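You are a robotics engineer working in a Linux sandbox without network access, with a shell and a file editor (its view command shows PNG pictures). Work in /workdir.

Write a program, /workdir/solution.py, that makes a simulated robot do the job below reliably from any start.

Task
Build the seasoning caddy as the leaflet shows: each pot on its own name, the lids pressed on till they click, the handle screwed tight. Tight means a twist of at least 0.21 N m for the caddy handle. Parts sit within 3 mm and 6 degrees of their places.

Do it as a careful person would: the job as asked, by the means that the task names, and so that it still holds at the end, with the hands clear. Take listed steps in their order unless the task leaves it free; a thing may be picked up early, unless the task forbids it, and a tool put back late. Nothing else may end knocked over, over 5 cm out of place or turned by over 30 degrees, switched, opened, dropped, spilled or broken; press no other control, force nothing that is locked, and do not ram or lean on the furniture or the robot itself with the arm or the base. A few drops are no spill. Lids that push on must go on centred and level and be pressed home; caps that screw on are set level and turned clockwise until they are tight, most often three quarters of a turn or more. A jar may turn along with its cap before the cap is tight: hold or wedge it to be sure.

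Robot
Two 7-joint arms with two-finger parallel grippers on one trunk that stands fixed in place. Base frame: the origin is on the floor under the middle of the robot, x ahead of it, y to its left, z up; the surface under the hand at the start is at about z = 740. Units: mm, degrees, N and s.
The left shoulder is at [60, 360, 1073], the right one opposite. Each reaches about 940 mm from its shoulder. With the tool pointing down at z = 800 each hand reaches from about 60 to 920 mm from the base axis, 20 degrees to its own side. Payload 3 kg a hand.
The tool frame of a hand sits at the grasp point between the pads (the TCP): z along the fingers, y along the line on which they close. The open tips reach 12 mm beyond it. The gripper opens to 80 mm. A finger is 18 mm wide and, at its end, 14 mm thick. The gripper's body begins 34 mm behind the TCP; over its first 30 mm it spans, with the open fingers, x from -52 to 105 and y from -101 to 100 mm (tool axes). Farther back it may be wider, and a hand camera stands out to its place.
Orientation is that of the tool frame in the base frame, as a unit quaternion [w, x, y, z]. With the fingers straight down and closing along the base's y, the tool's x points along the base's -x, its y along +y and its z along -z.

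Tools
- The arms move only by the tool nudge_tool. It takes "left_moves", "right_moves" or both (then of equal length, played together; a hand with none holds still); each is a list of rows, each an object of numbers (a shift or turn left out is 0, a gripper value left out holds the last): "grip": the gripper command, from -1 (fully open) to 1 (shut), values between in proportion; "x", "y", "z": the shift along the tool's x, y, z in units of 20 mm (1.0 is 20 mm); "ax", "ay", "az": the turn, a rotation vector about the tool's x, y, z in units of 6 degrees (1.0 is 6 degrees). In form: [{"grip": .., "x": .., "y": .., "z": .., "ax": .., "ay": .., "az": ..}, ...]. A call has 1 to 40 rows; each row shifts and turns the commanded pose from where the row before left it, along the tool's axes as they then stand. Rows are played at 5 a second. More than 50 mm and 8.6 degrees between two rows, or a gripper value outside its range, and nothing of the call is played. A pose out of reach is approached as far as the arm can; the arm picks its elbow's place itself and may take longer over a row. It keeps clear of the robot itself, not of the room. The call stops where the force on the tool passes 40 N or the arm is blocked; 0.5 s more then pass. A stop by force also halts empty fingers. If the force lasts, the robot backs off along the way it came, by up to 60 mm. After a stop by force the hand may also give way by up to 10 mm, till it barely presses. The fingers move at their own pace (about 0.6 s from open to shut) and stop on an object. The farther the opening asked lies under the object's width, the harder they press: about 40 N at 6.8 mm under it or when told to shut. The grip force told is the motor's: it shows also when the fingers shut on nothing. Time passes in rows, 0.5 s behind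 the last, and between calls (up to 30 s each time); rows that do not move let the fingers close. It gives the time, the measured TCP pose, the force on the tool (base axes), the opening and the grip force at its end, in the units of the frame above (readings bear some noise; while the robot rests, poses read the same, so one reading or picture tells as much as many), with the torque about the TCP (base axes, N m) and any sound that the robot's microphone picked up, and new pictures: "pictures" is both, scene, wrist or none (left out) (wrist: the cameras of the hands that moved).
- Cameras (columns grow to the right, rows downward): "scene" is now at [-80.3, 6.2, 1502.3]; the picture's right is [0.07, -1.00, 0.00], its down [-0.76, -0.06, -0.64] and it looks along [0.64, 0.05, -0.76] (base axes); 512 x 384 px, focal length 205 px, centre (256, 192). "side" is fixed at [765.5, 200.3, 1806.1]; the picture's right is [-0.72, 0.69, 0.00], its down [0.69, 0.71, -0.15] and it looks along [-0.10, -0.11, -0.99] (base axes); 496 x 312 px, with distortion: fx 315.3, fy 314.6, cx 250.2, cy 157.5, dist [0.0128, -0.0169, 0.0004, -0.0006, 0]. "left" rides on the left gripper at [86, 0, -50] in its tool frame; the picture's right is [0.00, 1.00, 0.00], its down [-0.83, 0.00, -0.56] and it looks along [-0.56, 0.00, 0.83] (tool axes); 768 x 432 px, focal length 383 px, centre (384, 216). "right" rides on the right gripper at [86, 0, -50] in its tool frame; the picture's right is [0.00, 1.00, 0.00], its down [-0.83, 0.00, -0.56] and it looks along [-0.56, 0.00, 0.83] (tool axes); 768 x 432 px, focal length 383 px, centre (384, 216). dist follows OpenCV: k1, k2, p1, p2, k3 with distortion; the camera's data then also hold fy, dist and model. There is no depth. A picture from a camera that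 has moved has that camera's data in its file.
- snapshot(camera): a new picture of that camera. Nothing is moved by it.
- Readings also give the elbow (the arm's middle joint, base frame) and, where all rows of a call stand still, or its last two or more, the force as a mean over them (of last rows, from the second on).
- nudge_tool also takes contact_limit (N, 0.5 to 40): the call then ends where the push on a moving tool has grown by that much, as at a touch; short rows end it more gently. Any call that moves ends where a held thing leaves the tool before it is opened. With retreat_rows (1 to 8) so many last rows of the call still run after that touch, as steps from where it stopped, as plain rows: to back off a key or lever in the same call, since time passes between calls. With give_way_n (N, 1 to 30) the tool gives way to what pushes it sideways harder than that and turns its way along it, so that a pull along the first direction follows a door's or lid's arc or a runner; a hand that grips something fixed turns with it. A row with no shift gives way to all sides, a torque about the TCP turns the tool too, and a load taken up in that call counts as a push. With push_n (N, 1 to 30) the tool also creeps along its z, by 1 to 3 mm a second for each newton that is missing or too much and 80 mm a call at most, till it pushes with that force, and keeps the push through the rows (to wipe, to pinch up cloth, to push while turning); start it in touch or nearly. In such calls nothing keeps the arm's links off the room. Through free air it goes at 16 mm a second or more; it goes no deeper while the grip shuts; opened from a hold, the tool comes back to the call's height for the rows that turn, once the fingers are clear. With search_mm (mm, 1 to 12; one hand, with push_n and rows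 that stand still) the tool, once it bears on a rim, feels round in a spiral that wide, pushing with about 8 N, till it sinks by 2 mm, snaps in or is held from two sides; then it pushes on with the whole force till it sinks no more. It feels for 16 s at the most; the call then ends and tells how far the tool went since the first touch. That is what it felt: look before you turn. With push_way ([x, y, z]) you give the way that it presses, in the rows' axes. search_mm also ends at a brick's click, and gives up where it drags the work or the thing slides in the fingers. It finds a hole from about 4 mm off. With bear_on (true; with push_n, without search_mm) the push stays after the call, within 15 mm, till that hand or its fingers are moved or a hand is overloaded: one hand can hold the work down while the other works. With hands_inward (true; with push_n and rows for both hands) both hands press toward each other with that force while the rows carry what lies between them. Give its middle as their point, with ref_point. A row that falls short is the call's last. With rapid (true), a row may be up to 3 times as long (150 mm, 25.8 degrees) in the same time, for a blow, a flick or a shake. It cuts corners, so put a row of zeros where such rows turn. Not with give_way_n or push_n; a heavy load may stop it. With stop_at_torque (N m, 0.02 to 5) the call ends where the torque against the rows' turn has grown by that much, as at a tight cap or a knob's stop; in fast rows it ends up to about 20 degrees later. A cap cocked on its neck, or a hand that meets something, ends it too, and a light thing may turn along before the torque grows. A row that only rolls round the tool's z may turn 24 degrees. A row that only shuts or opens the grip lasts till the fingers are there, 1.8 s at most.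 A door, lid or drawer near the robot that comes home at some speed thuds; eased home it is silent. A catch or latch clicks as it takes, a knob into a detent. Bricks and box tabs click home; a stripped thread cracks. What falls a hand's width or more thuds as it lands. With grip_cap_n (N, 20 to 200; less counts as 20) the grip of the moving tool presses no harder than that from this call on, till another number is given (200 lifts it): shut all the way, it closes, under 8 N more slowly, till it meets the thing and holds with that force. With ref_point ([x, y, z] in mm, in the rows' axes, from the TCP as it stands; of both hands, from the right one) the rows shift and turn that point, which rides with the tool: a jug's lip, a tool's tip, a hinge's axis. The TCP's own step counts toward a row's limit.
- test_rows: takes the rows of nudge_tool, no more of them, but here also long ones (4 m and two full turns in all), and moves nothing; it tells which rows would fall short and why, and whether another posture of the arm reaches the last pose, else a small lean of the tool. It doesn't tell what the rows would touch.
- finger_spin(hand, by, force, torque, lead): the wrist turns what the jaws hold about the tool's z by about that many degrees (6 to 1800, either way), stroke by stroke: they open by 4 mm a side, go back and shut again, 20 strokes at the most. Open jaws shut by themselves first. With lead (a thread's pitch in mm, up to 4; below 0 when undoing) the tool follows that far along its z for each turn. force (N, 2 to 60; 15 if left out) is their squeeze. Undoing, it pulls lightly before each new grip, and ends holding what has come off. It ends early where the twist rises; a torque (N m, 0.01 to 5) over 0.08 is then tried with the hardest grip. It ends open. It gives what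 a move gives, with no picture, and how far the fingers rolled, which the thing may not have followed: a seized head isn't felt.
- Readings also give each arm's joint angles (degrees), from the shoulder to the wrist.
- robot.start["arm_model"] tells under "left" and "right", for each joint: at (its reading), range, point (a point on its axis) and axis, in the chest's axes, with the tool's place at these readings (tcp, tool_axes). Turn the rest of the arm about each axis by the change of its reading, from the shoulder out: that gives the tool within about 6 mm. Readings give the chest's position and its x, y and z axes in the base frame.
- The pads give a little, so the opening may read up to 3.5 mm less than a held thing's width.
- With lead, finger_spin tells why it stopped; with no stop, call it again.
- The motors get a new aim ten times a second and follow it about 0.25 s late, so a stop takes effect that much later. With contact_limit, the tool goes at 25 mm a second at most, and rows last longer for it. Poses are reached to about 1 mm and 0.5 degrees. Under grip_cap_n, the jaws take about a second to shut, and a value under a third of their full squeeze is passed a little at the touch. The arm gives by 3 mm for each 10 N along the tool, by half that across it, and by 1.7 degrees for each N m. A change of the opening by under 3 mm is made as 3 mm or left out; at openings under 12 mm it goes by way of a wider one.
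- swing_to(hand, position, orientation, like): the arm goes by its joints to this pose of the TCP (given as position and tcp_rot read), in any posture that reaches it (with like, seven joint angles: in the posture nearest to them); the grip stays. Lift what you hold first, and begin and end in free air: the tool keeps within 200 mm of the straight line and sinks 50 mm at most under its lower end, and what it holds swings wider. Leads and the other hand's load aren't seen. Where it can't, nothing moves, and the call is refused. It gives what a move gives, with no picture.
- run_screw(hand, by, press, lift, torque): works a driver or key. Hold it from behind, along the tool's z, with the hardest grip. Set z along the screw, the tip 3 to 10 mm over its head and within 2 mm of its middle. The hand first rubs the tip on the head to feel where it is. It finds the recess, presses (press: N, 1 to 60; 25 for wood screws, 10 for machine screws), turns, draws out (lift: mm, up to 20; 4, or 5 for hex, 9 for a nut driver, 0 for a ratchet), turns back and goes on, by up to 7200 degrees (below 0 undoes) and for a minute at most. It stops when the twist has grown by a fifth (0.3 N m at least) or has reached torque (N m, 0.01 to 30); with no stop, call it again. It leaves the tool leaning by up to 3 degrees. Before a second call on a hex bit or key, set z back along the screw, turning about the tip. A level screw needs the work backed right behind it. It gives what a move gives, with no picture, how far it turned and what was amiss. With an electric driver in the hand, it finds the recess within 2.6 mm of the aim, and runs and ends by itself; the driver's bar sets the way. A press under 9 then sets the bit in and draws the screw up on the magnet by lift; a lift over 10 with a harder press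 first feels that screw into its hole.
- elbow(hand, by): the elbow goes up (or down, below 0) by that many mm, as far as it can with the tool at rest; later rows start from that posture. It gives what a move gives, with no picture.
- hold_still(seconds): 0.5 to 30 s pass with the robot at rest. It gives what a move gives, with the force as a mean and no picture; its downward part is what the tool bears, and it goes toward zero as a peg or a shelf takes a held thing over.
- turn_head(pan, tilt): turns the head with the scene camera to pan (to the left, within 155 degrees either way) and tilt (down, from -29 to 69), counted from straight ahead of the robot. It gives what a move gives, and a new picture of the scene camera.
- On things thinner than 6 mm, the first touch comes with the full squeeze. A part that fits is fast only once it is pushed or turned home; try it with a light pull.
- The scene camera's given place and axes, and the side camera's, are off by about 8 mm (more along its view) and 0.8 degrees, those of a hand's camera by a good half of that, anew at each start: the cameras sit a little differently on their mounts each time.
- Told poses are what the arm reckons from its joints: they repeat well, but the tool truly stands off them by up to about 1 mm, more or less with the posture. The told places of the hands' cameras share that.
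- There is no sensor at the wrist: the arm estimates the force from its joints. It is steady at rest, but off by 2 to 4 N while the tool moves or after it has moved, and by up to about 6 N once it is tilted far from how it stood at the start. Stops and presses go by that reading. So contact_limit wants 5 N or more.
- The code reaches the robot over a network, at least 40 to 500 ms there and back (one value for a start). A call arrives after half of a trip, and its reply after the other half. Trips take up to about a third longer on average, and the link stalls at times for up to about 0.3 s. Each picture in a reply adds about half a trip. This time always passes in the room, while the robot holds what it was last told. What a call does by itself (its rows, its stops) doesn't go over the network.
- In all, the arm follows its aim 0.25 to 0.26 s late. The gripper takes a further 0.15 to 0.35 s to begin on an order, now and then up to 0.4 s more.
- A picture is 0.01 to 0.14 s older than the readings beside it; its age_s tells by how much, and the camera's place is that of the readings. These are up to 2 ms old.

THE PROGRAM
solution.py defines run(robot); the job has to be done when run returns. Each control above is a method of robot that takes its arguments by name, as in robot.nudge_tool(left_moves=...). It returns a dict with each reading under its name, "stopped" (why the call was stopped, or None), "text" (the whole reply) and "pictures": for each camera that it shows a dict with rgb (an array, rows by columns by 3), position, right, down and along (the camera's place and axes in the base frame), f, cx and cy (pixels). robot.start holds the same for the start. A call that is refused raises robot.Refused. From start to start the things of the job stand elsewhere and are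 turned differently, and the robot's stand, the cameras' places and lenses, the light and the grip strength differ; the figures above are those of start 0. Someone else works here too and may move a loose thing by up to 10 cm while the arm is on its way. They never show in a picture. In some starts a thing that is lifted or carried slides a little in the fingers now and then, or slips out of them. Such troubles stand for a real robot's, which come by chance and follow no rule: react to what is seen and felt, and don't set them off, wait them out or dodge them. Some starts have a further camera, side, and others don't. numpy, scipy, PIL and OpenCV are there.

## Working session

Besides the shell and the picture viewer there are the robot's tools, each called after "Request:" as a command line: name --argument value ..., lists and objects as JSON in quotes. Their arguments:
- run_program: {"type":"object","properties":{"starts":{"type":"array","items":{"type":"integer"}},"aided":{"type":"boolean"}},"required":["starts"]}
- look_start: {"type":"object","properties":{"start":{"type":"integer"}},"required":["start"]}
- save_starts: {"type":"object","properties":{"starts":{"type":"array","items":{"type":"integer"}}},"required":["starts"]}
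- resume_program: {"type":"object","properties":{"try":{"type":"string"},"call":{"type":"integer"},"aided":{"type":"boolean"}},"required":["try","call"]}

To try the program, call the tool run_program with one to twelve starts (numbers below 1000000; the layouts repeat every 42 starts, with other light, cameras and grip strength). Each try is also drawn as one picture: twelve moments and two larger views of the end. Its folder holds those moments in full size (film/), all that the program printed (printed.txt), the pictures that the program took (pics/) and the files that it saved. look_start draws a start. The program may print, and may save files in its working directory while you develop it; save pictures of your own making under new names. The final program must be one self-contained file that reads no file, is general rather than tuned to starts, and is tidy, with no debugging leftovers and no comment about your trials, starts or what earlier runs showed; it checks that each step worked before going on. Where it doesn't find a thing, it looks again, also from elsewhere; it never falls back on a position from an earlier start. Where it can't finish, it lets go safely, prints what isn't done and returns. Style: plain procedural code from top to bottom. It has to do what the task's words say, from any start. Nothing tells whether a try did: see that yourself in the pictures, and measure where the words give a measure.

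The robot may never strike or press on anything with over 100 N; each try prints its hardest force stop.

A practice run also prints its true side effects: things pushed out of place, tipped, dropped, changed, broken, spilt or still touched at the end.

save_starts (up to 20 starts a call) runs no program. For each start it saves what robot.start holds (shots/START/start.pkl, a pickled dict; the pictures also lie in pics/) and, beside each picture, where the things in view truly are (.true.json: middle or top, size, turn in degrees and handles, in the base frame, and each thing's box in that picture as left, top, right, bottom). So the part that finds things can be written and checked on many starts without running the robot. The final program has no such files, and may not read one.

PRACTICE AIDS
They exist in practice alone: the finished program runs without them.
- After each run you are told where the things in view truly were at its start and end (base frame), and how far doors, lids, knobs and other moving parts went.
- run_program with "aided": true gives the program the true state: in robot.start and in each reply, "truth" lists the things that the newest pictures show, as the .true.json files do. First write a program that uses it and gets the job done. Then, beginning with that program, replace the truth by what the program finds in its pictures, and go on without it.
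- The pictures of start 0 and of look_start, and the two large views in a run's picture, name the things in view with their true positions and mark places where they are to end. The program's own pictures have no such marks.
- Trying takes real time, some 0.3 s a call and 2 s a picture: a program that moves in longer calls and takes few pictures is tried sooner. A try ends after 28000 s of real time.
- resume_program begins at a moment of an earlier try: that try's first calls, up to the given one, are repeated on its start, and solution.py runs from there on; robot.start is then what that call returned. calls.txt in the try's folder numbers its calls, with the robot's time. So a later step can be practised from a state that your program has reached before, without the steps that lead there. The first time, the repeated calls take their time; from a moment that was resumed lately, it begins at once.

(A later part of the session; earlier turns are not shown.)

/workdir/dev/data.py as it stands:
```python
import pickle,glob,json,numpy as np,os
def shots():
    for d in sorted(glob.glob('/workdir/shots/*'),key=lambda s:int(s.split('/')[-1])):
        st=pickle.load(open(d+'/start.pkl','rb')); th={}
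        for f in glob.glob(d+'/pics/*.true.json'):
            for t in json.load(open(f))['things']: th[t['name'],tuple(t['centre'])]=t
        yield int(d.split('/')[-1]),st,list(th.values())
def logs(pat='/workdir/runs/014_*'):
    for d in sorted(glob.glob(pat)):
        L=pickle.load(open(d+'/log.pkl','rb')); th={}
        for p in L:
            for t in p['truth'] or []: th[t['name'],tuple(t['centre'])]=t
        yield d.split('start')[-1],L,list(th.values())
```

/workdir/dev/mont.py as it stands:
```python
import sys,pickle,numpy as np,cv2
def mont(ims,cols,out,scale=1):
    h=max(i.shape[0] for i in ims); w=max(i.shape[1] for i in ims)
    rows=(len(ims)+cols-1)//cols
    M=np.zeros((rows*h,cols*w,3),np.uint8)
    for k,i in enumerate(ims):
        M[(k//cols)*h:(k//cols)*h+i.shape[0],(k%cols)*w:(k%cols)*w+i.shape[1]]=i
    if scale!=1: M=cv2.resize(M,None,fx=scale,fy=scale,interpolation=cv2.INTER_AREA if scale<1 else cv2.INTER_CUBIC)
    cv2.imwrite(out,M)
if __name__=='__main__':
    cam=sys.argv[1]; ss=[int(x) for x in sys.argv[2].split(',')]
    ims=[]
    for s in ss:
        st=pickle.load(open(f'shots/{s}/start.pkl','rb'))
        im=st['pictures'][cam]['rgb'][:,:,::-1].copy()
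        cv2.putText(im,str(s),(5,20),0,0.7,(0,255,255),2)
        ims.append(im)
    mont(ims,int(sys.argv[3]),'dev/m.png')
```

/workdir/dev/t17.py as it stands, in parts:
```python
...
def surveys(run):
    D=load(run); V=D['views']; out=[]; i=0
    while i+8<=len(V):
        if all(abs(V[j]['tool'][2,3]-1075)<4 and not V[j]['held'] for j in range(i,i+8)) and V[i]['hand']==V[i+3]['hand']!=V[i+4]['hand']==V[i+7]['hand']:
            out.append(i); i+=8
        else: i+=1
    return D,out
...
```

```bash
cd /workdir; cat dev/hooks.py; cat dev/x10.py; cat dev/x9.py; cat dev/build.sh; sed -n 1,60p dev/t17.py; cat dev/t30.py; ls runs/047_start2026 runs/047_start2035
```

```text
# ================================================================ debugging hooks
import pickle as _pk, time as _tm, traceback as _tb
np.set_printoptions(precision=1, suppress=True, linewidth=220)
_LOG = []; _depth = [0]; _T = {}
_OUT = []
def _p(*a): _OUT.append(' '.join(map(str, [f"{link['readings'].get('time_s', 0):6.0f}", ' ' * _depth[0], *a])))
def _p0(*a): print(f"{link['readings'].get('time_s', 0):6.0f}", ' ' * _depth[0], *a)
def _fmt(a):
    if isinstance(a, np.ndarray) and a.shape == (4, 4): return f"<{a[:3,3]} y{heading(a[:2,0]):.1f} t{tilt(a):.1f}>"
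    if isinstance(a, (tuple, list)): return '(' + ' '.join(_fmt(x) for x in a[:7]) + ')'
    if isinstance(a, dict): return '{}'
    if isinstance(a, (float, np.floating)): return f'{a:.2f}'
    return str(a)
def _wrap(n, enter=True):
    f = globals()[n]
    def g(*a, **k):
        if enter: _p('>', n, *map(_fmt, a))
        _depth[0] += 1
        try: r = f(*a, **k)
        finally: _depth[0] -= 1
        _p('<', n, *([] if enter else map(_fmt, a[:1])), '=', _fmt(r)); return r
    globals()[n] = g
for _n in 'survey fit_part pick insert set_down press_home screw_tight pass_on'.split():
    if _n in globals(): _wrap(_n)
for _n in 'calibrate lower tick_off locate feel_twist feel_top swing find_base find_plate find_fallen_plate find_standing_pot find_in_seat find_lid find_lying_handle find_standing_handle find_leaflet find_caddy find_lying_pot'.split():
    if _n in globals(): _wrap(_n, False)
def _truth(name, near):
    k = {'plate': 'well plate'}.get(name, 'lid' if 'lid' in name else name.split()[0])
    c = [t for t in _T.get('now') or [] if k in t['name']]
    return min(c, key=lambda t: np.linalg.norm(np.array(t['centre']) - near)) if c else None
_measure = measure
def measure(name, guess, views, scene, spread, *a, **k):
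    T, q = _measure(name, guess, views, scene, spread, *a, **k)
    c = transform(T, np.array([0, 0, {'base': 26, 'plate': 1.5, 'pot': 35, 'lid': 14, 'handle': 58.5}[kind(name)]]))
    t = _truth(name, c); h = views[0]['hand']; held = arms[h]['held'] and arms[h]['held'][0] == name
    _p('measure', 'HELD' if held else '', name, f"#{views[0]['id']} q{q:.2f} step", step_between(guess, T), 'at', c, f'tilt {tilt(T):.1f}',
       *(['truth-est', t['centre'] - c, 'tilt', t['tilt']] if t else []))
    _LOG.append(dict(type='measure', name=name, guess=guess, views=[v['id'] for v in views], scene=dict(scene), spread=spread, args=a, kw=k, T=T, q=q, held=bool(held), truth=t, corr=arms[h]['correction']))
    return T, q
_VIEWS = []
def look(hand):
    r = link['robot'].snapshot(camera=hand); p = r['pictures'][hand]; _T['now'] = r.get('truth')
    v = make_view(hand, p, tool(hand), reading(hand, 'finger_gap')); v['id'] = len(_VIEWS)
    _VIEWS.append(dict(hand=hand, picture={k: (cv2.imencode('.jpg', x, [1, 97, cv2.IMWRITE_JPEG_SAMPLING_FACTOR, cv2.IMWRITE_JPEG_SAMPLING_FACTOR_444])[1] if k == 'rgb' else x) for k, x in p.items()}, tool=v['tool'], gap=v['gap'], truth=r.get('truth'), table=arms[hand]['table colour'], things=dict(things), done=set(done), held=arms[hand]['held'] and tuple(arms[hand]['held']), corr=arms[hand]['correction']))
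    if arms[hand]['held']:
        n, H, *_ = arms[hand]['held']; c = transform(v['tool'] @ H, np.array([0, 0, {'plate': 1.5, 'pot': 35, 'lid': 14, 'handle': 58.5}[kind(n)]])); t = _truth(n, c)
        if t: _p('inhand truth-model (tool axes)', v['tool'][:3, :3].T @ (t['centre'] - c), 'tilt', t['tilt'])
    return v
_command = command; _N = [0]
def command(control, **a):
    r = _command(control, **a); h = 'left' if 'left_moves' in a else 'right'
    rows = a.get(h + '_moves', [{}])
    h = a.get('hand', h)
    if 'right wall' in things:
        gap = r['right_elbow'][1] - things['right wall'][1, 3] - 100
        if gap < _T.get('elbow', 1e9): _T['elbow'] = gap
        if gap < 150 and h == 'right': _p('ELBOW', round(gap), control, r['right_elbow'], r['right_position'], r['right_joint angles'])
    if r['stopped']: r2 = r['stopped']; r2 = 'touch' if 'changed by as much' in r2 else r2
    if r['stopped'] and r2 != 'touch' and 'torque' not in r2: _T.setdefault('odd', []).append(f"{r['time_s']:.0f} " + (f"slip {arms[h]['held'] and arms[h]['held'][0]} {np.round(r[h + '_position'])}" if 'left the tool' in r2 else r2[15:90]))
    extra = {k: v for k, v in r.items() if not k.startswith(('stops so', 'hardest', 'left_', 'right_', 'time', 'chest', 'head ', 'left joints', 'right joints', 'text', 'pictures', 'truth', 'stopped'))}
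    if 'heard' in r and 'thud' in str(r['heard']): _T.setdefault('odd', []).append(f"{r['time_s']:.0f} thud")
    if r['stopped'] or extra or 'grip' in rows[0] or len(a) > 1 or abs(r[h + '_contact_force'][2]) > 6:
        _p('  .', h[0], len(rows), rows[0].get('grip', ''), {k: v for k, v in a.items() if 'moves' not in k and k not in ('position', 'orientation', 'like')} or '', np.array(r[h + '_position']), 'F', r[h + '_contact_force'], 'M', r[h + '_moment'][2], 'gap', r[h + '_finger_gap'], r[h + '_finger_force'], (r['stopped'] and r2 or '')[:110], extra or '')
    return r
def _note(n):
    f = globals()[n]
    def g(*a):
        r = f(*a); _T.setdefault('tw', []).append(f'{n[5:]} {r:.2f}'); return r
    globals()[n] = g
_note('feel_twist'); _note('feel_top')
_run = run
def run(robot):
    t = _tm.process_time()
    try: _run(robot)
    except Exception: print(_tb.format_exc())
    open('trace.txt', 'w').write('\n'.join(_OUT) + '\n')
    _pk.dump(dict(log=_LOG, views=_VIEWS), open('dbg.pkl', 'wb'))
    print('cpu', round(_tm.process_time() - t), 'views', len(_VIEWS), 'time', link['readings']['time_s'], 'done', len(done), 'elbow', round(_T.get('elbow', 0)), 'surveys', seen.get('count'), *_T.get('odd', [])[:5], *_T.get('tw', []))

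# ---- practice only: deliberate drops anywhere on the way
_rng = np.random.default_rng()
_DROP = set(_rng.permutation(POTS)[:3].tolist())
_take_aim = take_aim
def take_aim(hand, name, spin):
    if name in _DROP:
        _DROP.discard(name)
        over = shifted(tool_for(hand, seat(name), spin), z=ENTRY[kind(name)][0])
        start = at_height(arms[hand]['aim'], over[2, 3] + 3); P = path(hand, start, over, 8, 3)
        k = 0 if _rng.random() < 0.35 else _rng.integers(len(P))
        g = P[k] @ small_step([0, 0, 0, *_rng.normal(0, 4, 2), 0])
        travel(hand, g); set_fingers(hand, min(80, arms[hand]['held'].width + 25))
        command('hold_still', seconds=2)
        _T.setdefault('tw', []).append(f"DROP {name[:3]} {np.linalg.norm((g - things['base'])[:2, 3]):.0f}"); _p('DROP', name, g[:3, 3])
        return None
    return _take_aim(hand, name, spin)
del STEPS[2:]

# ---- practice only: deliberate drops over the caddy
_DROP = set(LIDS); _SKEW = [True]
_rng = np.random.default_rng()
_take_aim = take_aim
def take_aim(hand, name, spin):
    if name in _DROP:
        _DROP.discard(name)
        if name in LIDS and _SKEW and _SKEW.pop():
            g = _take_aim(hand, name, spin)
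            if g is None: return g
            c = (g @ arms[hand]['held'].pose)[:3, 3]
            _p('SKEW', name)
            return pose(c) @ pose(yaw=heading(g[:2, 0])) @ pose(pitch=13) @ pose(yaw=-heading(g[:2, 0])) @ pose(-c) @ shifted(g, z=-3)
        over = shifted(tool_for(hand, seat(name), spin), z=ENTRY[kind(name)][0])
        src = arms[hand]['aim'][:2, 3]; line = unit(src - over[:2, 3]); best = []
        for d in np.arange(0, min(200, np.linalg.norm(src - over[:2, 3])), 4):
            p = over[:2, 3] + line * d
            if abs(transform(np.linalg.inv(things['base']), np.r_[p, 0]))[:2].max() < 108: best.append(d)
        d = _rng.choice(best)
        travel(hand, shifted(over, *(line * d), 5)); set_fingers(hand, min(80, arms[hand]['held'].width + 25))
        r = link['robot'].hold_still(seconds=2); v = look(hand)
        _T.setdefault('tw', []).append(f"DROP {name} d{d:.0f}"); _p('DROP', name, d)
        return None
    return _take_aim(hand, name, spin)
STEPS.pop()
#!/bin/bash
cd /workdir; cat dev/p[0-9]_*.py > solution.py; [ "$1" = final ] || cat dev/hooks.py >> solution.py
python3 -c "import solution" && wc -l solution.py
exec(open('vt.py').read())
import os
def surveys(run):
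    D=load(run); V=D['views']; out=[]; i=0
    while i+8<=len(V):
        if all(abs(V[j]['tool'][2,3]-1075)<4 and not V[j]['held'] for j in range(i,i+8)) and V[i]['hand']==V[i+3]['hand']!=V[i+4]['hand']==V[i+7]['hand']:
            out.append(i); i+=8
        else: i+=1
    return D,out
def truths(D,i):
    T={}
    for j in range(i,i+8):
        for t in D['views'][j]['truth'] or []: T[t['name']]=t
    return T
if __name__=='__main__':
  for run in sorted(os.listdir('../runs')):
    if os.path.exists(f'../runs/{run}/dbg.pkl'):
        D,S=surveys(run); print(run,S,end=' | ')
exec(open('t17.py').read().split("if __name__")[0])
ims=[]
for run,c in (('046_start2023',(405,-228,755)),('046_start2027',(689,146,755)),('046_start2028',(729,441,755)),('046_start2028',(523,-68,766)),('046_start2024',(604,36,805))):
    reset(); D=load(run); V_=D['views']; n=len(V_); row=[]; c=np.array(c,float)
    for i in range(n-8,n):
        t=[t for t in V_[i]['truth'] if np.linalg.norm(np.array(t['centre'])-c)<4 and 'lid' in t['name']]
        v=W(D,i); p=project(v,c); 
        if t and 40<p[0]<728 and 40<p[1]<330:
            tt=t[0]; d=np.linalg.norm(camera_pose(v)[:3,3]-c); s=d/383*200/100
            M=np.array([[-s,0,100+s*p[0]],[0,-s,100+s*p[1]]]); row.append(cv2.warpAffine(v['rgb'][:,:,::-1],M,(200,200),flags=cv2.INTER_CUBIC))
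    print(tt)
    ims.append(np.hstack((row+[np.zeros((200,200,3),np.uint8)]*6)[:6]))
cv2.imwrite('m.png',np.vstack(ims))
runs/047_start2026:
calls.txt
dbg.pkl
film
film.png
pics
printed.txt
solution.py
trace.txt

runs/047_start2035:
calls.txt
dbg.pkl
film
film.png
pics
printed.txt
solution.py
trace.txt
```

```bash
cd /workdir; wc -l runs/047_start20*/trace.txt; cut -c1-200 runs/047_start2026/trace.txt | sed -n 1,150p
```

```text
   515 runs/047_start2025/trace.txt
  1935 runs/047_start2026/trace.txt
   707 runs/047_start2029/trace.txt
   711 runs/047_start2030/trace.txt
   731 runs/047_start2031/trace.txt
   801 runs/047_start2032/trace.txt
   825 runs/047_start2034/trace.txt
  2119 runs/047_start2035/trace.txt
  8344 total
     1    . l 1 -1.0  [ 494.7  402.5 1015.3] F [0.4, -0.1, 0.5] M -0.01 gap 80.1 0.0  
     3     . r 1  {'hand': 'right'} [ 399.6 -400.1 1075.3] F [-1.6, 0.6, 0.0] M -0.03 gap 80.1 0.0  
     3  < swing right = None
     6     . l 1  {'hand': 'left'} [ 460.2   90.5 1075. ] F [-1.8, 2.9, 0.8] M 0.01 gap 80.1 0.1  
     6  < swing left = None
     9     . l 1  {'hand': 'left'} [ 679.9  109.9 1075.1] F [-0.7, 0.5, 0.2] M 0.02 gap 80.1 0.1  
     9  < swing left = None
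    11     . l 1  {'hand': 'left'} [ 674.5  381.1 1075.3] F [-1.8, 0.2, 0.5] M 0.04 gap 80.1 0.0  
    11  < swing left = None
    14     . l 1  {'hand': 'left'} [ 419.4  360.2 1075.2] F [-0.8, 0.7, 1.6] M 0.08 gap 80.1 0.1  
    14  < swing left = None
    15    . r 1 -1.0  [ 400.  -400.  1075.2] F [-1.1, -0.2, 0.9] M -0.13 gap 80.1 0.0  
    18     . r 1  {'hand': 'right'} [ 459.6  -89.8 1074.5] F [0.0, -2.0, 0.8] M -0.14 gap 80.1 0.2  
    18  < swing right = None
    20     . r 1  {'hand': 'right'} [ 680.6 -110.2 1074.7] F [-1.7, -0.5, -1.0] M -0.17 gap 80.1 0.1  
    20  < swing right = None
    22     . r 1  {'hand': 'right'} [ 674.7 -380.9 1076.1] F [-0.2, 1.0, 0.2] M -0.27 gap 80.1 0.0  
    22  < swing right = None
    25     . r 1  {'hand': 'right'} [ 419.8 -360.2 1075.3] F [-0.3, -1.6, 0.5] M -0.18 gap 80.1 0.1  
    25  < swing right = None
    25  < find_leaflet = (0.95 <[842.5 145.  740. ] y-4.0 t27.0>)
    25  < find_base = (0.74 <[672.5 127.5 740. ] y-90.0 t0.0>)
    34      . r 1  {'hand': 'right'} [586.6  59.6 999.5] F [-1.6, -1.7, 1.3] M -0.05 gap 80.1 0.0  
    34   < swing right = None
    35   measure  base #8 q0.96 step [-3.9 -4.1  3.2 -0.4 -0.5 -0.6] at [668.6 131.7 769.2] tilt 0.7 truth-est [ 1.4 -1.7 -3.2] tilt 0
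    40   measure  base #9 q1.00 step [ 0.1 -6.1  2.8  0.2 -0.8 -0.5] at [666.3 127.7 768.8] tilt 0.8 truth-est [ 3.7  2.3 -2.8] tilt 0
    44   measure  base #10 q0.97 step [-4.8 -3.4  3.6 -0.5 -0.6 -0.7] at [669.3 132.6 769.6] tilt 0.8 truth-est [ 0.7 -2.6 -3.6] tilt 0
    49   measure  base #11 q0.99 step [-3.   2.5  3.5 -0.3  0.2 -0.7] at [675.2 130.3 769.5] tilt 0.4 truth-est [-5.2 -0.3 -3.5] tilt 0
    49  < calibrate right = True
    54      . r 1  {'hand': 'right'} [ 399.6 -400.3 1075.5] F [-1.6, 1.2, 0.3] M -0.06 gap 80.1 0.0  
    54   < swing right = None
    56      . l 1  {'hand': 'left'} [ 567.7  167.  1000.9] F [0.3, 2.7, 0.0] M 0.04 gap 80.1 0.0  
    56   < swing left = None
    58   measure  base #12 q1.00 step [ 4.1  4.8 -8.1 -0.3 -0.6  0.1] at [675.6 124.1 757.9] tilt 0.6 truth-est [-5.6  5.9  8.1] tilt 0
    63   measure  base #13 q1.00 step [-8.1  4.5 -8.9  0.6 -0.8  0.1] at [675.1 136.5 757.1] tilt 1.0 truth-est [-5.1 -6.5  8.9] tilt 0
    66   measure  base #14 q1.00 step [ 3.6  5.7 -8.7 -0.4 -0.8  0.1] at [676.6 124.8 757.3] tilt 0.9 truth-est [-6.6  5.2  8.7] tilt 0
    70   measure  base #15 q1.00 step [ 7.  -5.4 -9.  -0.6  0.2  0.1] at [665.5 121.  757. ] tilt 0.6 truth-est [4.5 9.  9. ] tilt 0
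    70  < calibrate left = True
    70  < find_plate {} = (0.97 <[425.   57.5 740. ] y10.0 t0.0>)
    70  measure  plate #0 q0.78 step [-1.6  1.1 -1.5 -0.1 -0.1  0.3] at [423.3  58.3 740. ] tilt 0.2 truth-est [0.7 0.7 1. ] tilt 0
    70  < find_standing_pot herb pot = ((1.03 <[572.5 452.5 740. ] y0.0 t0.0>) (0.54 <[557.5 432.5 740. ] y0.0 t0.0>) (0.46 <[557.5 472.5 740. ] y0.0 t0.0>))
    70  measure  herb pot #0 q1.00 step [-2.7 -1.8 -0.1  0.  -0.   0. ] at [569.8 450.7 774.9] tilt 0.0 truth-est [0.2 0.3 0.1] tilt 0
    70  < find_standing_pot peanut pot = ((1.06 <[575. 365. 740.] y0.0 t0.0>) (0.50 <[560. 345. 740.] y0.0 t0.0>) (0.48 <[575. 390. 740.] y0.0 t0.0>))
    70  measure  peanut pot #0 q1.00 step [-0.8 -1.6 -0.1  0.  -0.   0. ] at [574.2 363.4 774.9] tilt 0.0 truth-est [0.8 0.6 0.1] tilt 0
    70  < find_standing_pot chilli pot = ((1.00 <[715. 420. 740.] y0.0 t0.0>) (0.45 <[735. 405. 740.] y0.0 t0.0>) (0.43 <[712.5 445.  740. ] y0.0 t0.0>))
    70  measure  chilli pot #0 q0.99 step [-2.  -2.5 -0.2  0.  -0.   0. ] at [713.  417.5 774.8] tilt 0.0 truth-est [0.  0.5 0.2] tilt 0
    70  < find_standing_pot sugar pot = ((1.11 <[700. 290. 740.] y0.0 t0.0>) (0.85 <[835. 290. 740.] y0.0 t0.0>) (0.80 <[837.5 315.  740. ] y0.0 t0.0>))
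    70  measure  sugar pot #0 q0.81 step [ 1.7 -1.  -0.  -0.   0.   0. ] at [701.7 289.  775. ] tilt 0.0 truth-est [ 0.3 -0.   0. ] tilt 0
    70  < find_lid {} = (0.98 <[747.5 -25.  740. ] y0.0 t0.0>)
    70  measure  lid 1 #0 q0.77 step [ 0.3  0.7 -0.7 -0.  -0.  -0. ] at [747.8 -24.3 753.3] tilt 0.0 truth-est [-0.8  1.3  0.7] tilt 0
    70  < find_lid {} = (0.98 <[580. 270. 740.] y0.0 t0.0>)
    70  measure  lid 2 #0 q0.76 step [-0.9  1.4 -0.4  0.  -0.  -0. ] at [579.1 271.4 753.6] tilt 0.0 truth-est [0.9 0.6 0.4] tilt 0
    70  < find_lid {} = (0.98 <[357.5 380.  740. ] y0.0 t0.0>)
    70  measure  lid 3 #0 q1.00 step [-0.3  1.6 -0.6 -0.   0.   0. ] at [357.2 381.6 753.4] tilt 0.0 truth-est [0.8 0.4 0.6] tilt 0
    70  < find_lid {} = (0.97 <[ 887.5 -247.5  740. ] y0.0 t0.0>)
    70  measure  lid 4 #0 q0.94 step [ 1.3  0.6 -0.6 -0.  -0.   0. ] at [ 888.8 -246.9  753.4] tilt 0.0 truth-est [0.2 1.9 0.6] tilt 0
    70  < find_lying_handle {} = (1.00 <[ 496.4 -286.5  752. ] y-105.0 t87.7>)
    70  < find_standing_handle {} = (0.47 <[1037.5  425.   740. ] y0.0 t0.0>)
    70  measure  handle #0 q0.67 step [-14.9  -4.7   2.9  -1.9  11.6  -0. ] at [ 478.3 -343.7  757.5] tilt 99.3 truth-est [ 2.7  1.7 -3.5] tilt 88
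    70  > fit_part plate
    70   < tick_off plate = False
    70   > pick plate (13.38 left (3 64.50 80 0 0 False) 0 315 <[668.8 129.5 776. ] y-90.1 t0.0> 45)
    88      . l 1 -1.0 {'grip_cap_n': 200} [670.7 128.1 904.7] F [0.2, 0.8, -0.9] M 0.0 gap 80.1 0.0  
    92        . l 1  {'hand': 'left'} [ 422.9   58.  1000.3] F [-0.4, 0.9, 1.0] M 0.1 gap 80.1 0.1  
    92     < swing left = None
    93     measure  plate #16 q1.00 step [-0.3  0.2  0.8  0.2  0.  -0.1] at [422.9  58.4 740.8] tilt 0.1 truth-est [1.1 0.6 0.2] tilt 0
    93    < locate left = True
   102      . l 21  {'contact_limit': 7} [422.9  58.6 761.2] F [0.1, 1.8, -0.2] M 0.03 gap 80.1 0.1  
   104      . l 11  {'contact_limit': 5} [422.7  58.4 752.4] F [-0.6, 0.1, 1.3] M 0.03 gap 80.1 0.1 touch 
   107      . l 1 1.0  [422.8  58.9 753.2] F [-1.7, -0.4, -1.0] M 0.02 gap 64.1 35.1  
   109    inhand truth-model (tool axes) [-0.   0.3 -1.2] tilt 0
   109    measure HELD plate #17 q0.89 step [-1.2 -0.2 -0.1 -0.  -0.1 -0.1] at [421.7  58.4 765.7] tilt 0.2 truth-est [1.3 0.6 1.3] tilt 0
   109    measure HELD plate #17 q0.89 step [-1.2 -0.2  3.9 -0.  -0.1 -0.1] at [421.7  58.4 765.7] tilt 0.2 truth-est [1.3 0.6 1.3] tilt 0
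   109    measure HELD plate #17 q0.88 step [-1.2 -0.2  7.9 -0.  -0.1 -0.1] at [421.7  58.4 765.7] tilt 0.2 truth-est [1.3 0.6 1.3] tilt 0
   109    measure HELD plate #17 q0.31 step [0.4 0.4 8.9 0.3 1.  0.1] at [423.2  59.2 762.8] tilt 0.9 truth-est [-0.2 -0.2  4.2] tilt 0
   109   < pick = True
   109   > insert left plate 45
   112      . l 4   [422.9  58.8 875.1] F [0.4, 1.9, -0.3] M 0.09 gap 39.8 0.0 stopped in row 4 (left hand): the held thing left the tool; the commanded pose is now the measured one 
   112   < insert = False
   114     . l 1 -1.0  [422.4  58.9 875. ] F [-1.3, 0.5, 0.6] M 0.05 gap 80.1 0.1  
   115  < fit_part = False
   115  > survey
   116     . l 1 -1.0  [422.7  59.1 920.3] F [-2.6, 0.2, -1.2] M 0.03 gap 80.1 0.1  
   122      . l 1  {'hand': 'left'} [ 625.6   85.3 1074.4] F [-1.4, 0.9, 0.3] M -0.02 gap 80.1 0.0  
   122   < swing left = None
   124      . l 1  {'hand': 'left'} [ 619.3  355.8 1075.2] F [0.7, -0.6, 0.4] M 0.13 gap 80.1 0.1  
   124   < swing left = None
   126      . l 1  {'hand': 'left'} [ 364.6  335.  1074.5] F [0.0, 1.2, -2.6] M 0.02 gap 80.1 0.1  
   126   < swing left = None
   128     . r 1 -1.0  [ 400.3 -400.1 1075.1] F [0.2, 0.5, -0.3] M -0.2 gap 80.1 0.0  
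   131      . r 1  {'hand': 'right'} [ 404.5  -64.6 1074.8] F [-0.5, -0.5, -0.4] M -0.05 gap 80.1 0.0  
   131   < swing right = None
   133      . r 1  {'hand': 'right'} [ 625.3  -84.8 1075.2] F [-1.3, -1.3, -0.4] M -0.21 gap 80.1 0.0  
   133   < swing right = None
   135      . r 1  {'hand': 'right'} [ 619.3 -356.3 1074.5] F [-0.8, 1.7, -0.6] M -0.25 gap 80.1 0.1  
   135   < swing right = None
   138    ELBOW 141 swing_to [-84.9, -371.2, 1365.1] [365.1, -334.9, 1074.8] [4.4, -41.1, 0.0, 154.3, 0.5, 72.7, 4.3]
   138      . r 1  {'hand': 'right'} [ 365.1 -334.9 1074.8] F [0.4, 0.8, 1.4] M -0.14 gap 80.1 0.2  
   138   < swing right = None
   138   measure  base #18 q0.70 step [ 0.5  0.5 -0.  -0.  -0.   0.2] at [669.3 129.  766. ] tilt 0.0 truth-est [0.7 1.  0. ] tilt 0
   138   < find_plate {} = (0.96 <[417.5  47.5 740. ] y10.0 t0.0>)
   138   measure  plate #18 q0.72 step [ 0.   0.2 -1.5 -0.2 -0.1 -2. ] at [417.5  47.7 740. ] tilt 0.2 truth-est [0.5 0.3 1. ] tilt 0
   138   < find_standing_pot herb pot = ((1.01 <[572.5 452.5 740. ] y0.0 t0.0>) (0.57 <[557.5 430.  740. ] y0.0 t0.0>) (0.51 <[530.  427.5 740. ] y0.0 t0.0>))
   138   measure  herb pot #18 q1.00 step [-2.7 -1.6 -0.6  0.  -0.   0. ] at [569.8 450.9 774.4] tilt 0.0 truth-est [0.2 0.1 0.6] tilt 0
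   138   < find_standing_pot peanut pot = ((1.04 <[575. 365. 740.] y0.0 t0.0>) (0.55 <[552.5 352.5 740. ] y0.0 t0.0>) (0.49 <[575. 340. 740.] y0.0 t0.0>))
   138   measure  peanut pot #18 q1.00 step [-0.9 -1.4 -0.4 -0.  -0.  -0. ] at [574.1 363.6 774.6] tilt 0.0 truth-est [0.9 0.4 0.4] tilt 0
   138   < find_standing_pot chilli pot = ((0.94 <[715. 420. 740.] y0.0 t0.0>) (0.45 <[735. 405. 740.] y0.0 t0.0>) (0.43 <[702.5 287.5 740. ] y0.0 t0.0>))
   138   measure  chilli pot #18 q0.98 step [-2.1 -2.4 -0.3  0.  -0.   0. ] at [712.9 417.6 774.7] tilt 0.0 truth-est [0.1 0.4 0.3] tilt 0
   138   < find_standing_pot sugar pot = ((1.11 <[702.5 287.5 740. ] y0.0 t0.0>) (0.83 <[827.5 287.5 740. ] y0.0 t0.0>) (0.78 <[817.5 167.5 740. ] y0.0 t0.0>))
   138   measure  sugar pot #18 q0.80 step [-0.8  1.7  0.  -0.   0.   0. ] at [701.7 289.2 775. ] tilt 0.0 truth-est [ 0.3 -0.2 -0. ] tilt 0
   138   < find_lid {} = (0.99 <[357.5 380.  740. ] y0.0 t0.0>)
   138   measure  lid 1 #18 q1.00 step [-0.3  1.3 -0.8 -0.  -0.   0. ] at [357.2 381.3 753.2] tilt 0.0 truth-est [0.8 0.7 0.8] tilt 0
   138   < find_lid {} = (0.98 <[580. 270. 740.] y0.0 t0.0>)
   138   measure  lid 2 #18 q0.86 step [-0.9  1.7 -0.5 -0.  -0.  -0. ] at [579.1 271.8 753.5] tilt 0.0 truth-est [0.9 0.2 0.5] tilt 0
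   138   < find_lid {} = (0.98 <[ 887.5 -247.5  740. ] y0.0 t0.0>)
   138   measure  lid 3 #18 q0.97 step [ 1.   0.8 -0.7 -0.  -0.  -0. ] at [ 888.5 -246.7  753.3] tilt 0.0 truth-est [0.5 1.7 0.7] tilt 0
   138   < find_lid {} = (0.97 <[747.5 -25.  740. ] y0.0 t0.0>)
   138   measure  lid 4 #18 q0.79 step [-0.9  1.3 -0.6 -0.  -0.  -0. ] at [746.6 -23.7 753.4] tilt 0.0 truth-est [0.4 0.7 0.6] tilt 0
   138   < find_lying_handle {} = (1.01 <[ 496.4 -286.5  752. ] y-105.0 t87.7>)
   138   < find_standing_handle {} = (0.44 <[925. 365. 740.] y0.0 t0.0>)
   138   measure  handle #18 q0.74 step [-9.8 -4.   1.8 -1.6  8.3 -0. ] at [ 478.7 -343.4  755.7] tilt 96.0 truth-est [ 2.3  1.4 -1.7] tilt 88
   138  < survey = None
   138  > fit_part plate
   138   < tick_off plate = False
   138   > pick plate (13.33 left (3 64.50 80 0 0 False) 0 315 <[669.3 129.  776. ] y-89.9 t0.0> 45)
   161      . l 1 -1.0 {'grip_cap_n': 200} [ 400.2  400.3 1075.5] F [-2.2, 0.4, 0.5] M -0.04 gap 80.1 0.1  
   162     ELBOW 143 nudge_tool [-31.0, -369.9, 1387.2] [399.8, -400.8, 1075.6] [0.5, -30.7, -6.2, 146.2, -3.9, 74.5, -3.2]
   164        . l 1  {'hand': 'left'} [417.2  47.7 999.7] F [-2.2, 1.5, 1.6] M -0.08 gap 80.1 0.1  
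   164     < swing left = None
   166     measure  plate #26 q1.00 step [-0.   0.2  0.7  0.3  0.1 -0.1] at [417.4  48.  740.7] tilt 0.1 truth-est [0.6 0.  0.3] tilt 0
   166    < locate left = True
   174      . l 21  {'contact_limit': 7} [417.6  47.7 762.1] F [-1.2, 1.5, 2.2] M 0.02 gap 80.1 0.0  
   177      . l 11  {'contact_limit': 5} [417.8  47.7 752.4] F [-0.5, 0.6, 0.5] M 0.0 gap 80.1 0.1 touch 
   180      . l 1 1.0  [417.6  47.5 753.4] F [-3.1, 1.3, 2.8] M 0.01 gap 64.1 33.6  
   182    inhand truth-model (tool axes) [ 0.3 -0.  -1.3] tilt 0
   182    measure HELD plate #27 q0.87 step [-1.2 -0.2  0.4 -0.3 -0.3 -0.1] at [416.1  47.5 766.1] tilt 0.2 truth-est [0.9 0.5 0.9] tilt 0
   182    measure HELD plate #27 q0.87 step [-1.2 -0.2  4.4 -0.3 -0.3 -0.1] at [416.1  47.5 766.1] tilt 0.2 truth-est [0.9 0.5 0.9] tilt 0
   182    measure HELD plate #27 q0.88 step [-1.2 -0.2  8.4 -0.3 -0.3 -0.1] at [416.1  47.5 766.1] tilt 0.2 truth-est [0.9 0.5 0.9] tilt 0
   182    measure HELD plate #27 q0.20 step [-0.2  0.7  3.4  5.  -0.  -0.2] at [416.9  48.3 757.1] tilt 5.2 truth-est [ 0.1 -0.3  9.9] tilt 0
   182   < pick = True
   182   > insert left plate 45
   184      . l 4   [417.3  47.7 845.2] F [-1.3, 2.2, -1.3] M -0.11 gap 54.3 0.0 stopped in row 3 (left hand): the held thing left the tool; the commanded pose is now the measured one 
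   184   < insert = False
   186     . l 1 -1.0  [417.4  47.8 845. ] F [-0.3, 0.9, -1.5] M -0.02 gap 80.1 0.1  
   188  < fit_part = False
   188  > survey
   189     . l 1 -1.0  [417.2  48.1 890. ] F [-1.6, 0.1, 0.2] M -0.15 gap 80.1 0.0  
   195      . l 1  {'hand': 'left'} [ 660.6   50.3 1074.9] F [-1.8, 0.4, -0.4] M 0.08 gap 80.1 0.0  
   195   < swing left = None
   197      . l 1  {'hand': 'left'} [ 655.3  318.5 1075.3] F [-0.9, 2.7, 0.3] M 0.01 gap 80.1 0.1  
```

```bash
cd /workdir; f=runs/047_start2026/trace.txt; grep -n "DROP" $f | cut -c1-120; n=$(grep -n "force" $f | head -1 | cut -d: -f1); echo first force stop at line $n; grep -v -e swing -e "'hand'" -e ELBOW -e "measure HELD" -e "find_l" -e "measure  lid" -e "handle" $f | awk -v t=$(sed -n ${n}p $f | awk '{print $1}') '$1>t-110 && $1<t+40' | cut -c1-230 | head -70
```

```text
243:   306    DROP peanut pot [573.8 364.  899.8]
422:   481    DROP herb pot [635.9 280.3 899.3]
635:   758    DROP sugar pot [693.7 176.8 899.3]
first force stop at line 784
   835   measure  plate #105 q0.61 step [-0.3  0.  -0.   0.   0.   0. ] at [668.5 129.6 777.5] tilt 0.0 truth-est [ 0.5  0.4 -0.5] tilt 0
   835   < find_standing_pot peanut pot = ((0.59 <[635. 390. 740.] y0.0 t0.0>) (0.58 <[665. 380. 740.] y0.0 t0.0>) (0.50 <[645. 365. 740.] y0.0 t0.0>))
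   835   < find_in_seat peanut pot = (0.00 <[ 240. -800.  747.] y-90.2 t0.0>)
   835   < find_in_seat peanut pot = (0.00 <[625.  90. 747.] y-90.2 t0.0>)
   835   measure  peanut pot #105 q0.84 step [ 0.4 -3.6 -0.4 -3.2 -0.   0. ] at [660.3 392.7 766.6] tilt 90.0 truth-est [-0.3  0.3  0.4] tilt 90
   835   < find_standing_pot sugar pot = ((0.85 <[832.5 280.  740. ] y0.0 t0.0>) (0.81 <[835.  322.5 740. ] y0.0 t0.0>) (0.78 <[830.  217.5 740. ] y0.0 t0.0>))
   835   measure  sugar pot #105 q0.32 step [ 0.5  0.  -0.  -0.  -0.   0. ] at [833. 280. 775.] tilt 0.0 truth-est [-107. -109.   28.] tilt 48
   835   measure  sugar pot #105 q0.21 step [ 0.5  2.9  0.  -0.  -0.   0. ] at [835.5 325.4 775. ] tilt 0.0 truth-est [-109.5 -154.4   28. ] tilt 48
   835   measure  sugar pot #105 q0.26 step [-1.2 -2.4  0.   0.   0.   0. ] at [828.8 215.1 775. ] tilt 0.0 truth-est [-102.8  -44.1   28. ] tilt 48
   835   < find_in_seat sugar pot = (1.08 <[710.  172.5 747. ] y-90.2 t0.0>)
   835   measure  sugar pot #105 q0.21 step [ 2.  -4.1  0.   0.  -0.   0. ] at [705.9 170.5 782. ] tilt 0.0 truth-est [20.1  0.5 21. ] tilt 48
   835   < find_in_seat sugar pot = (0.86 <[627.5  85.  747. ] y-90.2 t0.0>)
   835   measure  sugar pot #105 q0.12 step [ 2.5 -7.6 -0.   0.   0.   0. ] at [619.9  82.6 782. ] tilt 0.0 truth-est [106.1  88.4  21. ] tilt 48
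   835  < survey = None
   835  > fit_part peanut pot
   835   < tick_off peanut pot = False
   835   > pass_on peanut pot ((99.74 left (58 54 78 0 0 False) -78 -180.00 <[480.   0. 740.] y0.0 t0.0> 214.40) (101.19 left (58 54 78 0 0 False) -78 -180.00 <[480.   0. 740.] y0.0 t0.0> 229.40) (107.81 left (58 54 78 0 0 False) 
   835    > pick peanut pot (99.74 left (58 54 78 0 0 False) -78 -180.00 <[480.   0. 740.] y0.0 t0.0> 214.40)
   866       . l 1 -0.95 {'grip_cap_n': 200} [ 420.3  359.5 1074.8] F [-0.3, 0.8, 1.2] M -0.12 gap 79.0 0.0  
   875      measure  peanut pot #113 q0.99 step [ 0.4 -1.2 -1.  -0.3 -0.   0. ] at [659.  393.3 767. ] tilt 90.0 truth-est [ 1.  -0.3 -0. ] tilt 90
   878     < locate left = True
   884       . l 13  {'contact_limit': 7} [679.9 401.8 776.7] F [0.2, 2.0, 0.7] M 0.01 gap 79.0 0.2  
   886       . l 9  {'contact_limit': 5} [680.1 401.9 766.8] F [-0.8, 2.0, 1.4] M 0.05 gap 79.0 0.1  
   888       . l 1 1.0  [680.  401.9 766.6] F [-0.3, 2.1, 1.6] M 0.03 gap 53.5 34.9  
   890    < pick = True
   890    > set_down left ((<[480.   0. 740.] y0.0 t0.0> 214.40) (<[480.   0. 740.] y0.0 t0.0> 229.40) (<[ 520. -120.  740.] y0.0 t0.0> 193.78) (<[440.  60. 740.] y0.0 t0.0> 291.71) (<[460. 240. 740.] y0.0 t0.0> 283.30) (<[626.3 3
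   904       . l 11  {'contact_limit': 6} [480.   -0.4 799. ] F [0.4, 3.1, 1.1] M -0.55 gap 53.5 35.0 touch 
   907       . l 1 -0.44999999999999996  [479.9  -0.2 799.9] F [0.3, 3.0, 1.7] M -0.52 gap 58.5 0.1  
   908       . l 1 -0.75  [479.9  -0.2 799.8] F [0.2, 3.1, 1.6] M -0.53 gap 70.6 0.0  
   910    < set_down = True
   910   < pass_on = True
   910  < fit_part = True
   910  > fit_part peanut pot
   910   < tick_off peanut pot = False
   910   > pick peanut pot (11.79 left (58 54 78 0 0 False) 0 -40.60 <[710.6 171.5 747. ] y-90.2 t0.0> 133.99)
   913      . l 1 -0.95 {'grip_cap_n': 200} [479.8   0.4 844.7] F [0.3, 2.3, -0.5] M -0.46 gap 78.4 0.1  
   919     measure  peanut pot #115 q0.96 step [ 1.4  5.3  0.2  0.   0.  -0. ] at [484.5   3.2 775.2] tilt 0.0 truth-est [ 1.5  0.8 -0.2] tilt 0
   921    < locate left = True
   927      . l 14  {'contact_limit': 7} [484.6   3.4 809.1] F [-1.1, 0.2, 0.1] M -0.04 gap 78.4 0.1  
   929      . l 9  {'contact_limit': 5} [484.9   3.3 799. ] F [-3.0, 2.0, 1.2] M -0.12 gap 78.4 0.0  
   931      . l 1 1.0  [485.    3.4 799.1] F [-3.0, 2.1, 1.2] M -0.11 gap 54.0 35.2  
   933    inhand truth-model (tool axes) [0.2 0.4 0.8] tilt 0
   933   < pick = True
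   933   > insert left peanut pot 133.99
   938    inhand truth-model (tool axes) [-0.7  1.3 -1. ] tilt 0
   938    measure  plate #117 q0.83 step [-0.3 -0.1 -0.   0.  -0.  -0.2] at [668.3 129.9 777.5] tilt 0.0 truth-est [ 0.7  0.1 -0.5] tilt 0
   941       . l 3   [714.7 166.5 882.1] F [-0.4, 2.5, 3.1] M -0.07 gap 54.0 34.8 stopped in row 3 (left hand): the force on the tool passed its limit at 40 N (the readings are from after the  
   943       . l 2   [714.5 166.4 876.7] F [-1.7, 0.8, 2.3] M -0.03 gap 53.5 32.9 stopped in row 2 (left hand): the force on the tool passed its limit at 40 N (the readings are from after the  
   944       . l 2   [714.1 166.9 876.3] F [-4.7, -2.6, 30.2] M -0.13 gap 53.5 33.6  
   945       . l 37  {'contact_limit': 6} [715.1 167.2 876.6] F [-1.5, 1.3, 3.6] M 0.06 gap 53.5 32.9 touch 
   945    < lower left = 70.00
   947    inhand truth-model (tool axes) [ -2.7  -0.8 -12.9] tilt 14
   947    measure  plate #118 q0.78 step [ 0.   0.3 -0.  -0.   0.   0.2] at [668.7 129.9 777.5] tilt 0.0 truth-est [ 1.3  0.1 -0.5] tilt 0
   950       . l 3   [718.3 166.8 875.8] F [-3.2, 1.3, 3.2] M 0.0 gap 53.2 33.2 stopped in row 3 (left hand): the force on the tool passed its limit at 40 N (the readings are from after the  
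   952       . l 2   [714.6 167.  869.9] F [-7.1, -2.7, 30.0] M -0.04 gap 53.2 32.7  
   953       . l 1   [716.2 166.2 870.6] F [-1.5, 0.0, 3.8] M -0.06 gap 53.2 32.3 stopped in row 1 (left hand): the force on the tool passed its limit at 56 N (the readings are from after the  
   954       . l 36  {'contact_limit': 6} [716.5 166.9 870.6] F [-3.2, 1.0, 2.2] M 0.02 gap 53.2 32.3 touch 
   954    < lower left = 66.92
   955       . l 1   [714.8 167.9 870.1] F [0.1, -5.0, 26.3] M -0.14 gap 53.2 32.7  
   956       . l 1   [716.  167.9 870.5] F [-2.8, 0.8, 7.6] M -0.03 gap 53.2 32.4 stopped in row 1 (left hand): the force on the tool passed its limit at 54 N (the readings are from after the  
   957       . l 1   [715.3 168.3 870.2] F [0.2, -4.1, 30.8] M -0.11 gap 53.2 32.5  
   958       . l 35  {'contact_limit': 6} [716.1 168.7 870.6] F [-2.0, 2.3, 6.3] M -0.02 gap 53.2 32.6 touch 
   958    < lower left = 66.92
   959       . l 1   [716.  168.  870.3] F [-2.2, 1.7, 32.8] M -0.14 gap 53.2 32.6  
   960       . l 1   [717.2 167.6 870.8] F [-3.3, 0.3, 6.1] M -0.13 gap 53.2 32.5 stopped in row 1 (left hand): the force on the tool passed its limit at 50 N (the readings are from after the  
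   961       . l 1   [715.3 166.7 869.9] F [-1.0, -0.7, 30.7] M -0.02 gap 53.2 32.3  
   962       . l 35  {'contact_limit': 6} [716.5 166.4 870.2] F [-2.7, 1.2, 5.8] M -0.03 gap 53.2 31.9 touch 
   962    < lower left = 66.52
   964    inhand truth-model (tool axes) [ -0.8  -1.1 -15.3] tilt 15
   964    measure  plate #119 q0.80 step [ 0.1  0.8 -0.  -0.   0.   0. ] at [669.5 129.7 777.5] tilt 0.0 truth-est [ 1.5  0.3 -0.5] tilt 0
```

```bash
cd /workdir; cat dev/vt.py; cat runs/047_start2026/printed.txt | cut -c1-400; ls runs/047_start2026/pics | head -3; ls runs/047_start2026/film | head -3; du -sh runs; df -h /workdir | tail -1; free -m; nproc
```

```text
import sys,time
sys.path.insert(0,'/workdir/dev')
import glob
for f in sorted(glob.glob('/workdir/dev/p[0-9]_*.py')): exec(compile(open(f).read(),f,'exec'))
from data import *
from mont import mont
np.set_printoptions(precision=2,suppress=True,linewidth=170)
def reset():
    arms.clear(); things.clear(); done.clear(); seen.clear()
    for h in SIDE: arms[h]={'correction':np.eye(4),'held':None,'missed':[]}
def V(p):
    h=p['cam']; r=p['read']; q=r[h+'_tcp_rot']; T=np.eye(4); T[:3,:3]=Rotation.from_quat([*q[1:],q[0]]).as_matrix(); T[:3,3]=r[h+'_position']
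    v=make_view(h,p,T,r[h+'_finger_gap']); v['rgb']=p['rgb']; return v
def truth_scene(th):
    S={};k=0
    for t in th:
        n=t['name'];c=t['centre']
        if 'base' in n: S['base']=pose((c[0],c[1],740),t['yaw'])
        elif 'well' in n: S['plate']=pose((c[0],c[1],c[2]-1),t['yaw'])
        elif 'lid' in n: k+=1; S['lid %d'%k]=pose((c[0],c[1],c[2]-14))
        elif n.endswith('pot'): S[n.split()[0]+' pot']=pose((c[0],c[1],c[2]-35))
    return S
def draw(v,items,scene={},zoom=None,text='',size=380):
    im=v['rgb'][:,:,::-1].copy(); K=4; px=[]
    for n,T,col in items:
        P,o,c=outline(n,T,v,scene); px.append((project(v,transform(T,P)),col))
    al=np.vstack([p for p,c in px])
    if len(al)==0: al=np.array([[0,0],[767,431.]])
    c=(al.min(0)+al.max(0))/2; s=size/(np.ptp(al,axis=0).max()+40)
    M=np.array([[-s,0,size/2+s*c[0]],[0,-s,size/2+s*c[1]]]); im=cv2.warpAffine(im,M,(size,size),flags=cv2.INTER_CUBIC)
    for p,col in px:
        for q in p@M[:,:2].T+M[:,2]: cv2.circle(im,tuple((q*16).astype(int)),16,col,-1,cv2.LINE_AA,4)
    cv2.putText(im,text,(3,14),0,.45,(0,255,255),1); return im
def calib(views,base):
    h=views[0]['hand']; arms[h]['correction']=np.eye(4); obs=[]
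    for v in views:
        T,q=measure('base',base,[v],{},[8,8,8,2,2,4],12); obs.append((v['told'],np.linalg.inv(v['told'])@T,q))
    def res(x):
        B=base@pose((x[6],x[7],0),x[8])
        return np.concatenate([step_between(B,t@small_step(x[:6])@o)*[1,1,1,2,2,3] for t,o,q in obs]+[x[:6]/[20,20,20,2,2,2]])
    o=least_squares(res,np.zeros(9)); arms[h]['correction']=small_step(o.x[:6])
    return o.x,base@pose((o.x[6],o.x[7],0),o.x[8]),o.fun[:-6].reshape(-1,6),[q for _,_,q in obs]
def load(run):
    D=pickle.load(open(f'/workdir/runs/{run}/dbg.pkl','rb')); return D
def W(D,i,corr=None):
    d=D['views'][i]; p=dict(d['picture']); p['rgb']=cv2.imdecode(p['rgb'],1); h=d['hand']
    arms[h]['table colour']=d['table']; arms[h]['correction']=d['corr'] if corr is None else corr
    v=make_view(h,p,d['tool'],d['gap']); v['rgb']=p['rgb']; v['id']=i; return v
def use(D,ids):
    seen.update(views=[W(D,i) for i in ids],pixels={},layers={})
    for h in SIDE: arms[h]['correction']=[d['corr'] for d in D['views'] if d['hand']==h][-1]
COL=dict(table=(60,60,120),grey=(220,220,220),green=(0,200,0),yellow=(0,220,255),red=(0,0,255),wood=(200,60,0))
def mapimg(z): return sum(layer(c,z)[...,None]*np.array(v) for c,v in COL.items()).astype(np.uint8)[::-1,::-1].copy()
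Not done: peanut pot, sugar pot, lid 1, lid 2, lid 3, lid 4, handle
cpu 515 views 243 time 2037.6 done 3 elbow 136 surveys 21 112 slip plate [423.  59. 875.] 184 slip plate [417.  48. 845.] 303 thud 479 thud 941 3 (left hand): the force on the tool passed its limit at 40 N (the readings DROP pea 253 DROP her 155 DROP sug 54
000_left.json
000_left.png
000_right.json
00_0s.png
01_51s.png
02_102s.png
2.3G	runs
/dev/vda        252G  3.9G   78G   5% /
               total        used        free      shared  buff/cache   available
Mem:            3987         351        3367          13         496        3635
Swap:              0           0           0
2
```

```bash
cd /workdir/dev; cat > t31.py <<'E'
exec(open('t17.py').read().split("if __name__")[0])
import os
for run in sorted(os.listdir('../runs')):
    if run[:3] not in ('046','047'): continue
    D,S=surveys(run); last=None
    for i in S:
        T={}
        for j in range(i,i+8):
            for t in D['views'][j]['truth'] or []: T[t['name']]=t
        odd=[(n,tuple(np.round(t['centre']).astype(int).tolist()),t['tilt']) for n,t in T.items() if ('lid' in n and (t['tilt']>8 or not (abs(t['centre'][2]-754)<2 or abs(t['centre'][2]-824)<2))) or (n.endswith('pot') and not (t['tilt']<3 and t['centre'][2]<784) and not (t['tilt']>87 and t['centre'][2]<769))]
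        if odd and odd!=last: print(run,i,odd)
        last=odd
E
python3 t31.py | cut -c1-220
```

```text
046_start2022 71 [('herb seasoning pot', (694, 16, 802), 68), ('seasoning pot lid', (656, 28, 818), 68)]
047_start2026 97 [('sugar seasoning pot', (726, 171, 803), 48)]
047_start2026 123 [('sugar seasoning pot', (722, 175, 802), 76)]
047_start2026 139 [('sugar seasoning pot', (723, 177, 802), 74)]
047_start2026 179 [('sugar seasoning pot', (723, 177, 802), 73)]
047_start2026 211 [('sugar seasoning pot', (722, 178, 802), 76)]
047_start2029 22 [('chilli seasoning pot', (700, 26, 814), 0)]
047_start2029 52 [('chilli seasoning pot', (708, 24, 814), 0)]
047_start2029 66 [('chilli seasoning pot', (707, 24, 814), 0)]
047_start2029 78 [('chilli seasoning pot', (708, 25, 814), 0)]
047_start2031 58 [('peanut seasoning pot', (739, -119, 803), 44)]
047_start2035 22 [('herb seasoning pot', (695, 133, 802), 60)]
047_start2035 66 [('herb seasoning pot', (697, 135, 802), 76)]
047_start2035 100 [('herb seasoning pot', (697, 135, 802), 73)]
047_start2035 132 [('herb seasoning pot', (696, 136, 802), 75)]
047_start2035 148 [('herb seasoning pot', (696, 136, 802), 74)]
047_start2035 164 [('herb seasoning pot', (695, 135, 802), 71)]
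047_start2035 210 [('herb seasoning pot', (695, 136, 802), 74)]
047_start2035 226 [('herb seasoning pot', (696, 136, 802), 75)]
047_start2035 242 [('herb seasoning pot', (695, 136, 802), 74)]
```

```bash
cd /workdir/dev; cat > t31.py <<'E'
exec(open('t17.py').read().split("if __name__")[0])
import os
def odd_things(D,i):
    T={}
    for j in range(i,i+8):
        for t in D['views'][j]['truth'] or []: T[t['name'],tuple(np.round(np.array(t['centre'])/8))]=t
    return [t for (n,_),t in T.items() if ('lid' in n and (t['tilt']>8 or not (abs(t['centre'][2]-754)<2 or abs(t['centre'][2]-824)<2))) or (n.endswith('pot') and not (t['tilt']<3 and t['centre'][2]<784) and not (t['tilt']>87 and t['centre'][2]<769))]
if __name__=='__main__':
  for run in sorted(os.listdir('../runs')):
    if run[:3] not in ('046',): continue
    D,S=surveys(run); last=None
    for i in S:
        odd=sorted((t['name'][:6],*np.round(t['centre']).astype(int).tolist(),t['tilt']) for t in odd_things(D,i))
        if odd and odd!=last: print(run,i,odd)
        last=odd
  print(odd_things(D,S[-1]) or D['views'][-1]['truth'][0])
E
python3 t31.py | cut -c1-260
```

```text
046_start2022 44 [('season', 269, -47, 15, 137)]
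046_start2022 71 [('herb s', 694, 16, 802, 68), ('season', 269, -47, 15, 137), ('season', 656, 28, 818, 68)]
046_start2023 77 [('season', 405, -228, 755, 137)]
046_start2024 76 [('season', 604, 36, 805, 58)]
046_start2027 44 [('season', 689, 146, 755, 137)]
046_start2028 55 [('season', 523, -69, 766, 47)]
046_start2028 70 [('season', 523, -68, 766, 46), ('season', 729, 441, 755, 137)]
046_start2033 44 [('season', 708, -122, 828, 14)]
{'name': 'caddy base', 'centre': [666.0, -78.0, 766.0], 'size': [168.0, 168.0, 52.0], 'yaw': -90.0, 'tilt': 0, 'foot_top_z': [740.0, 792.0]}
```

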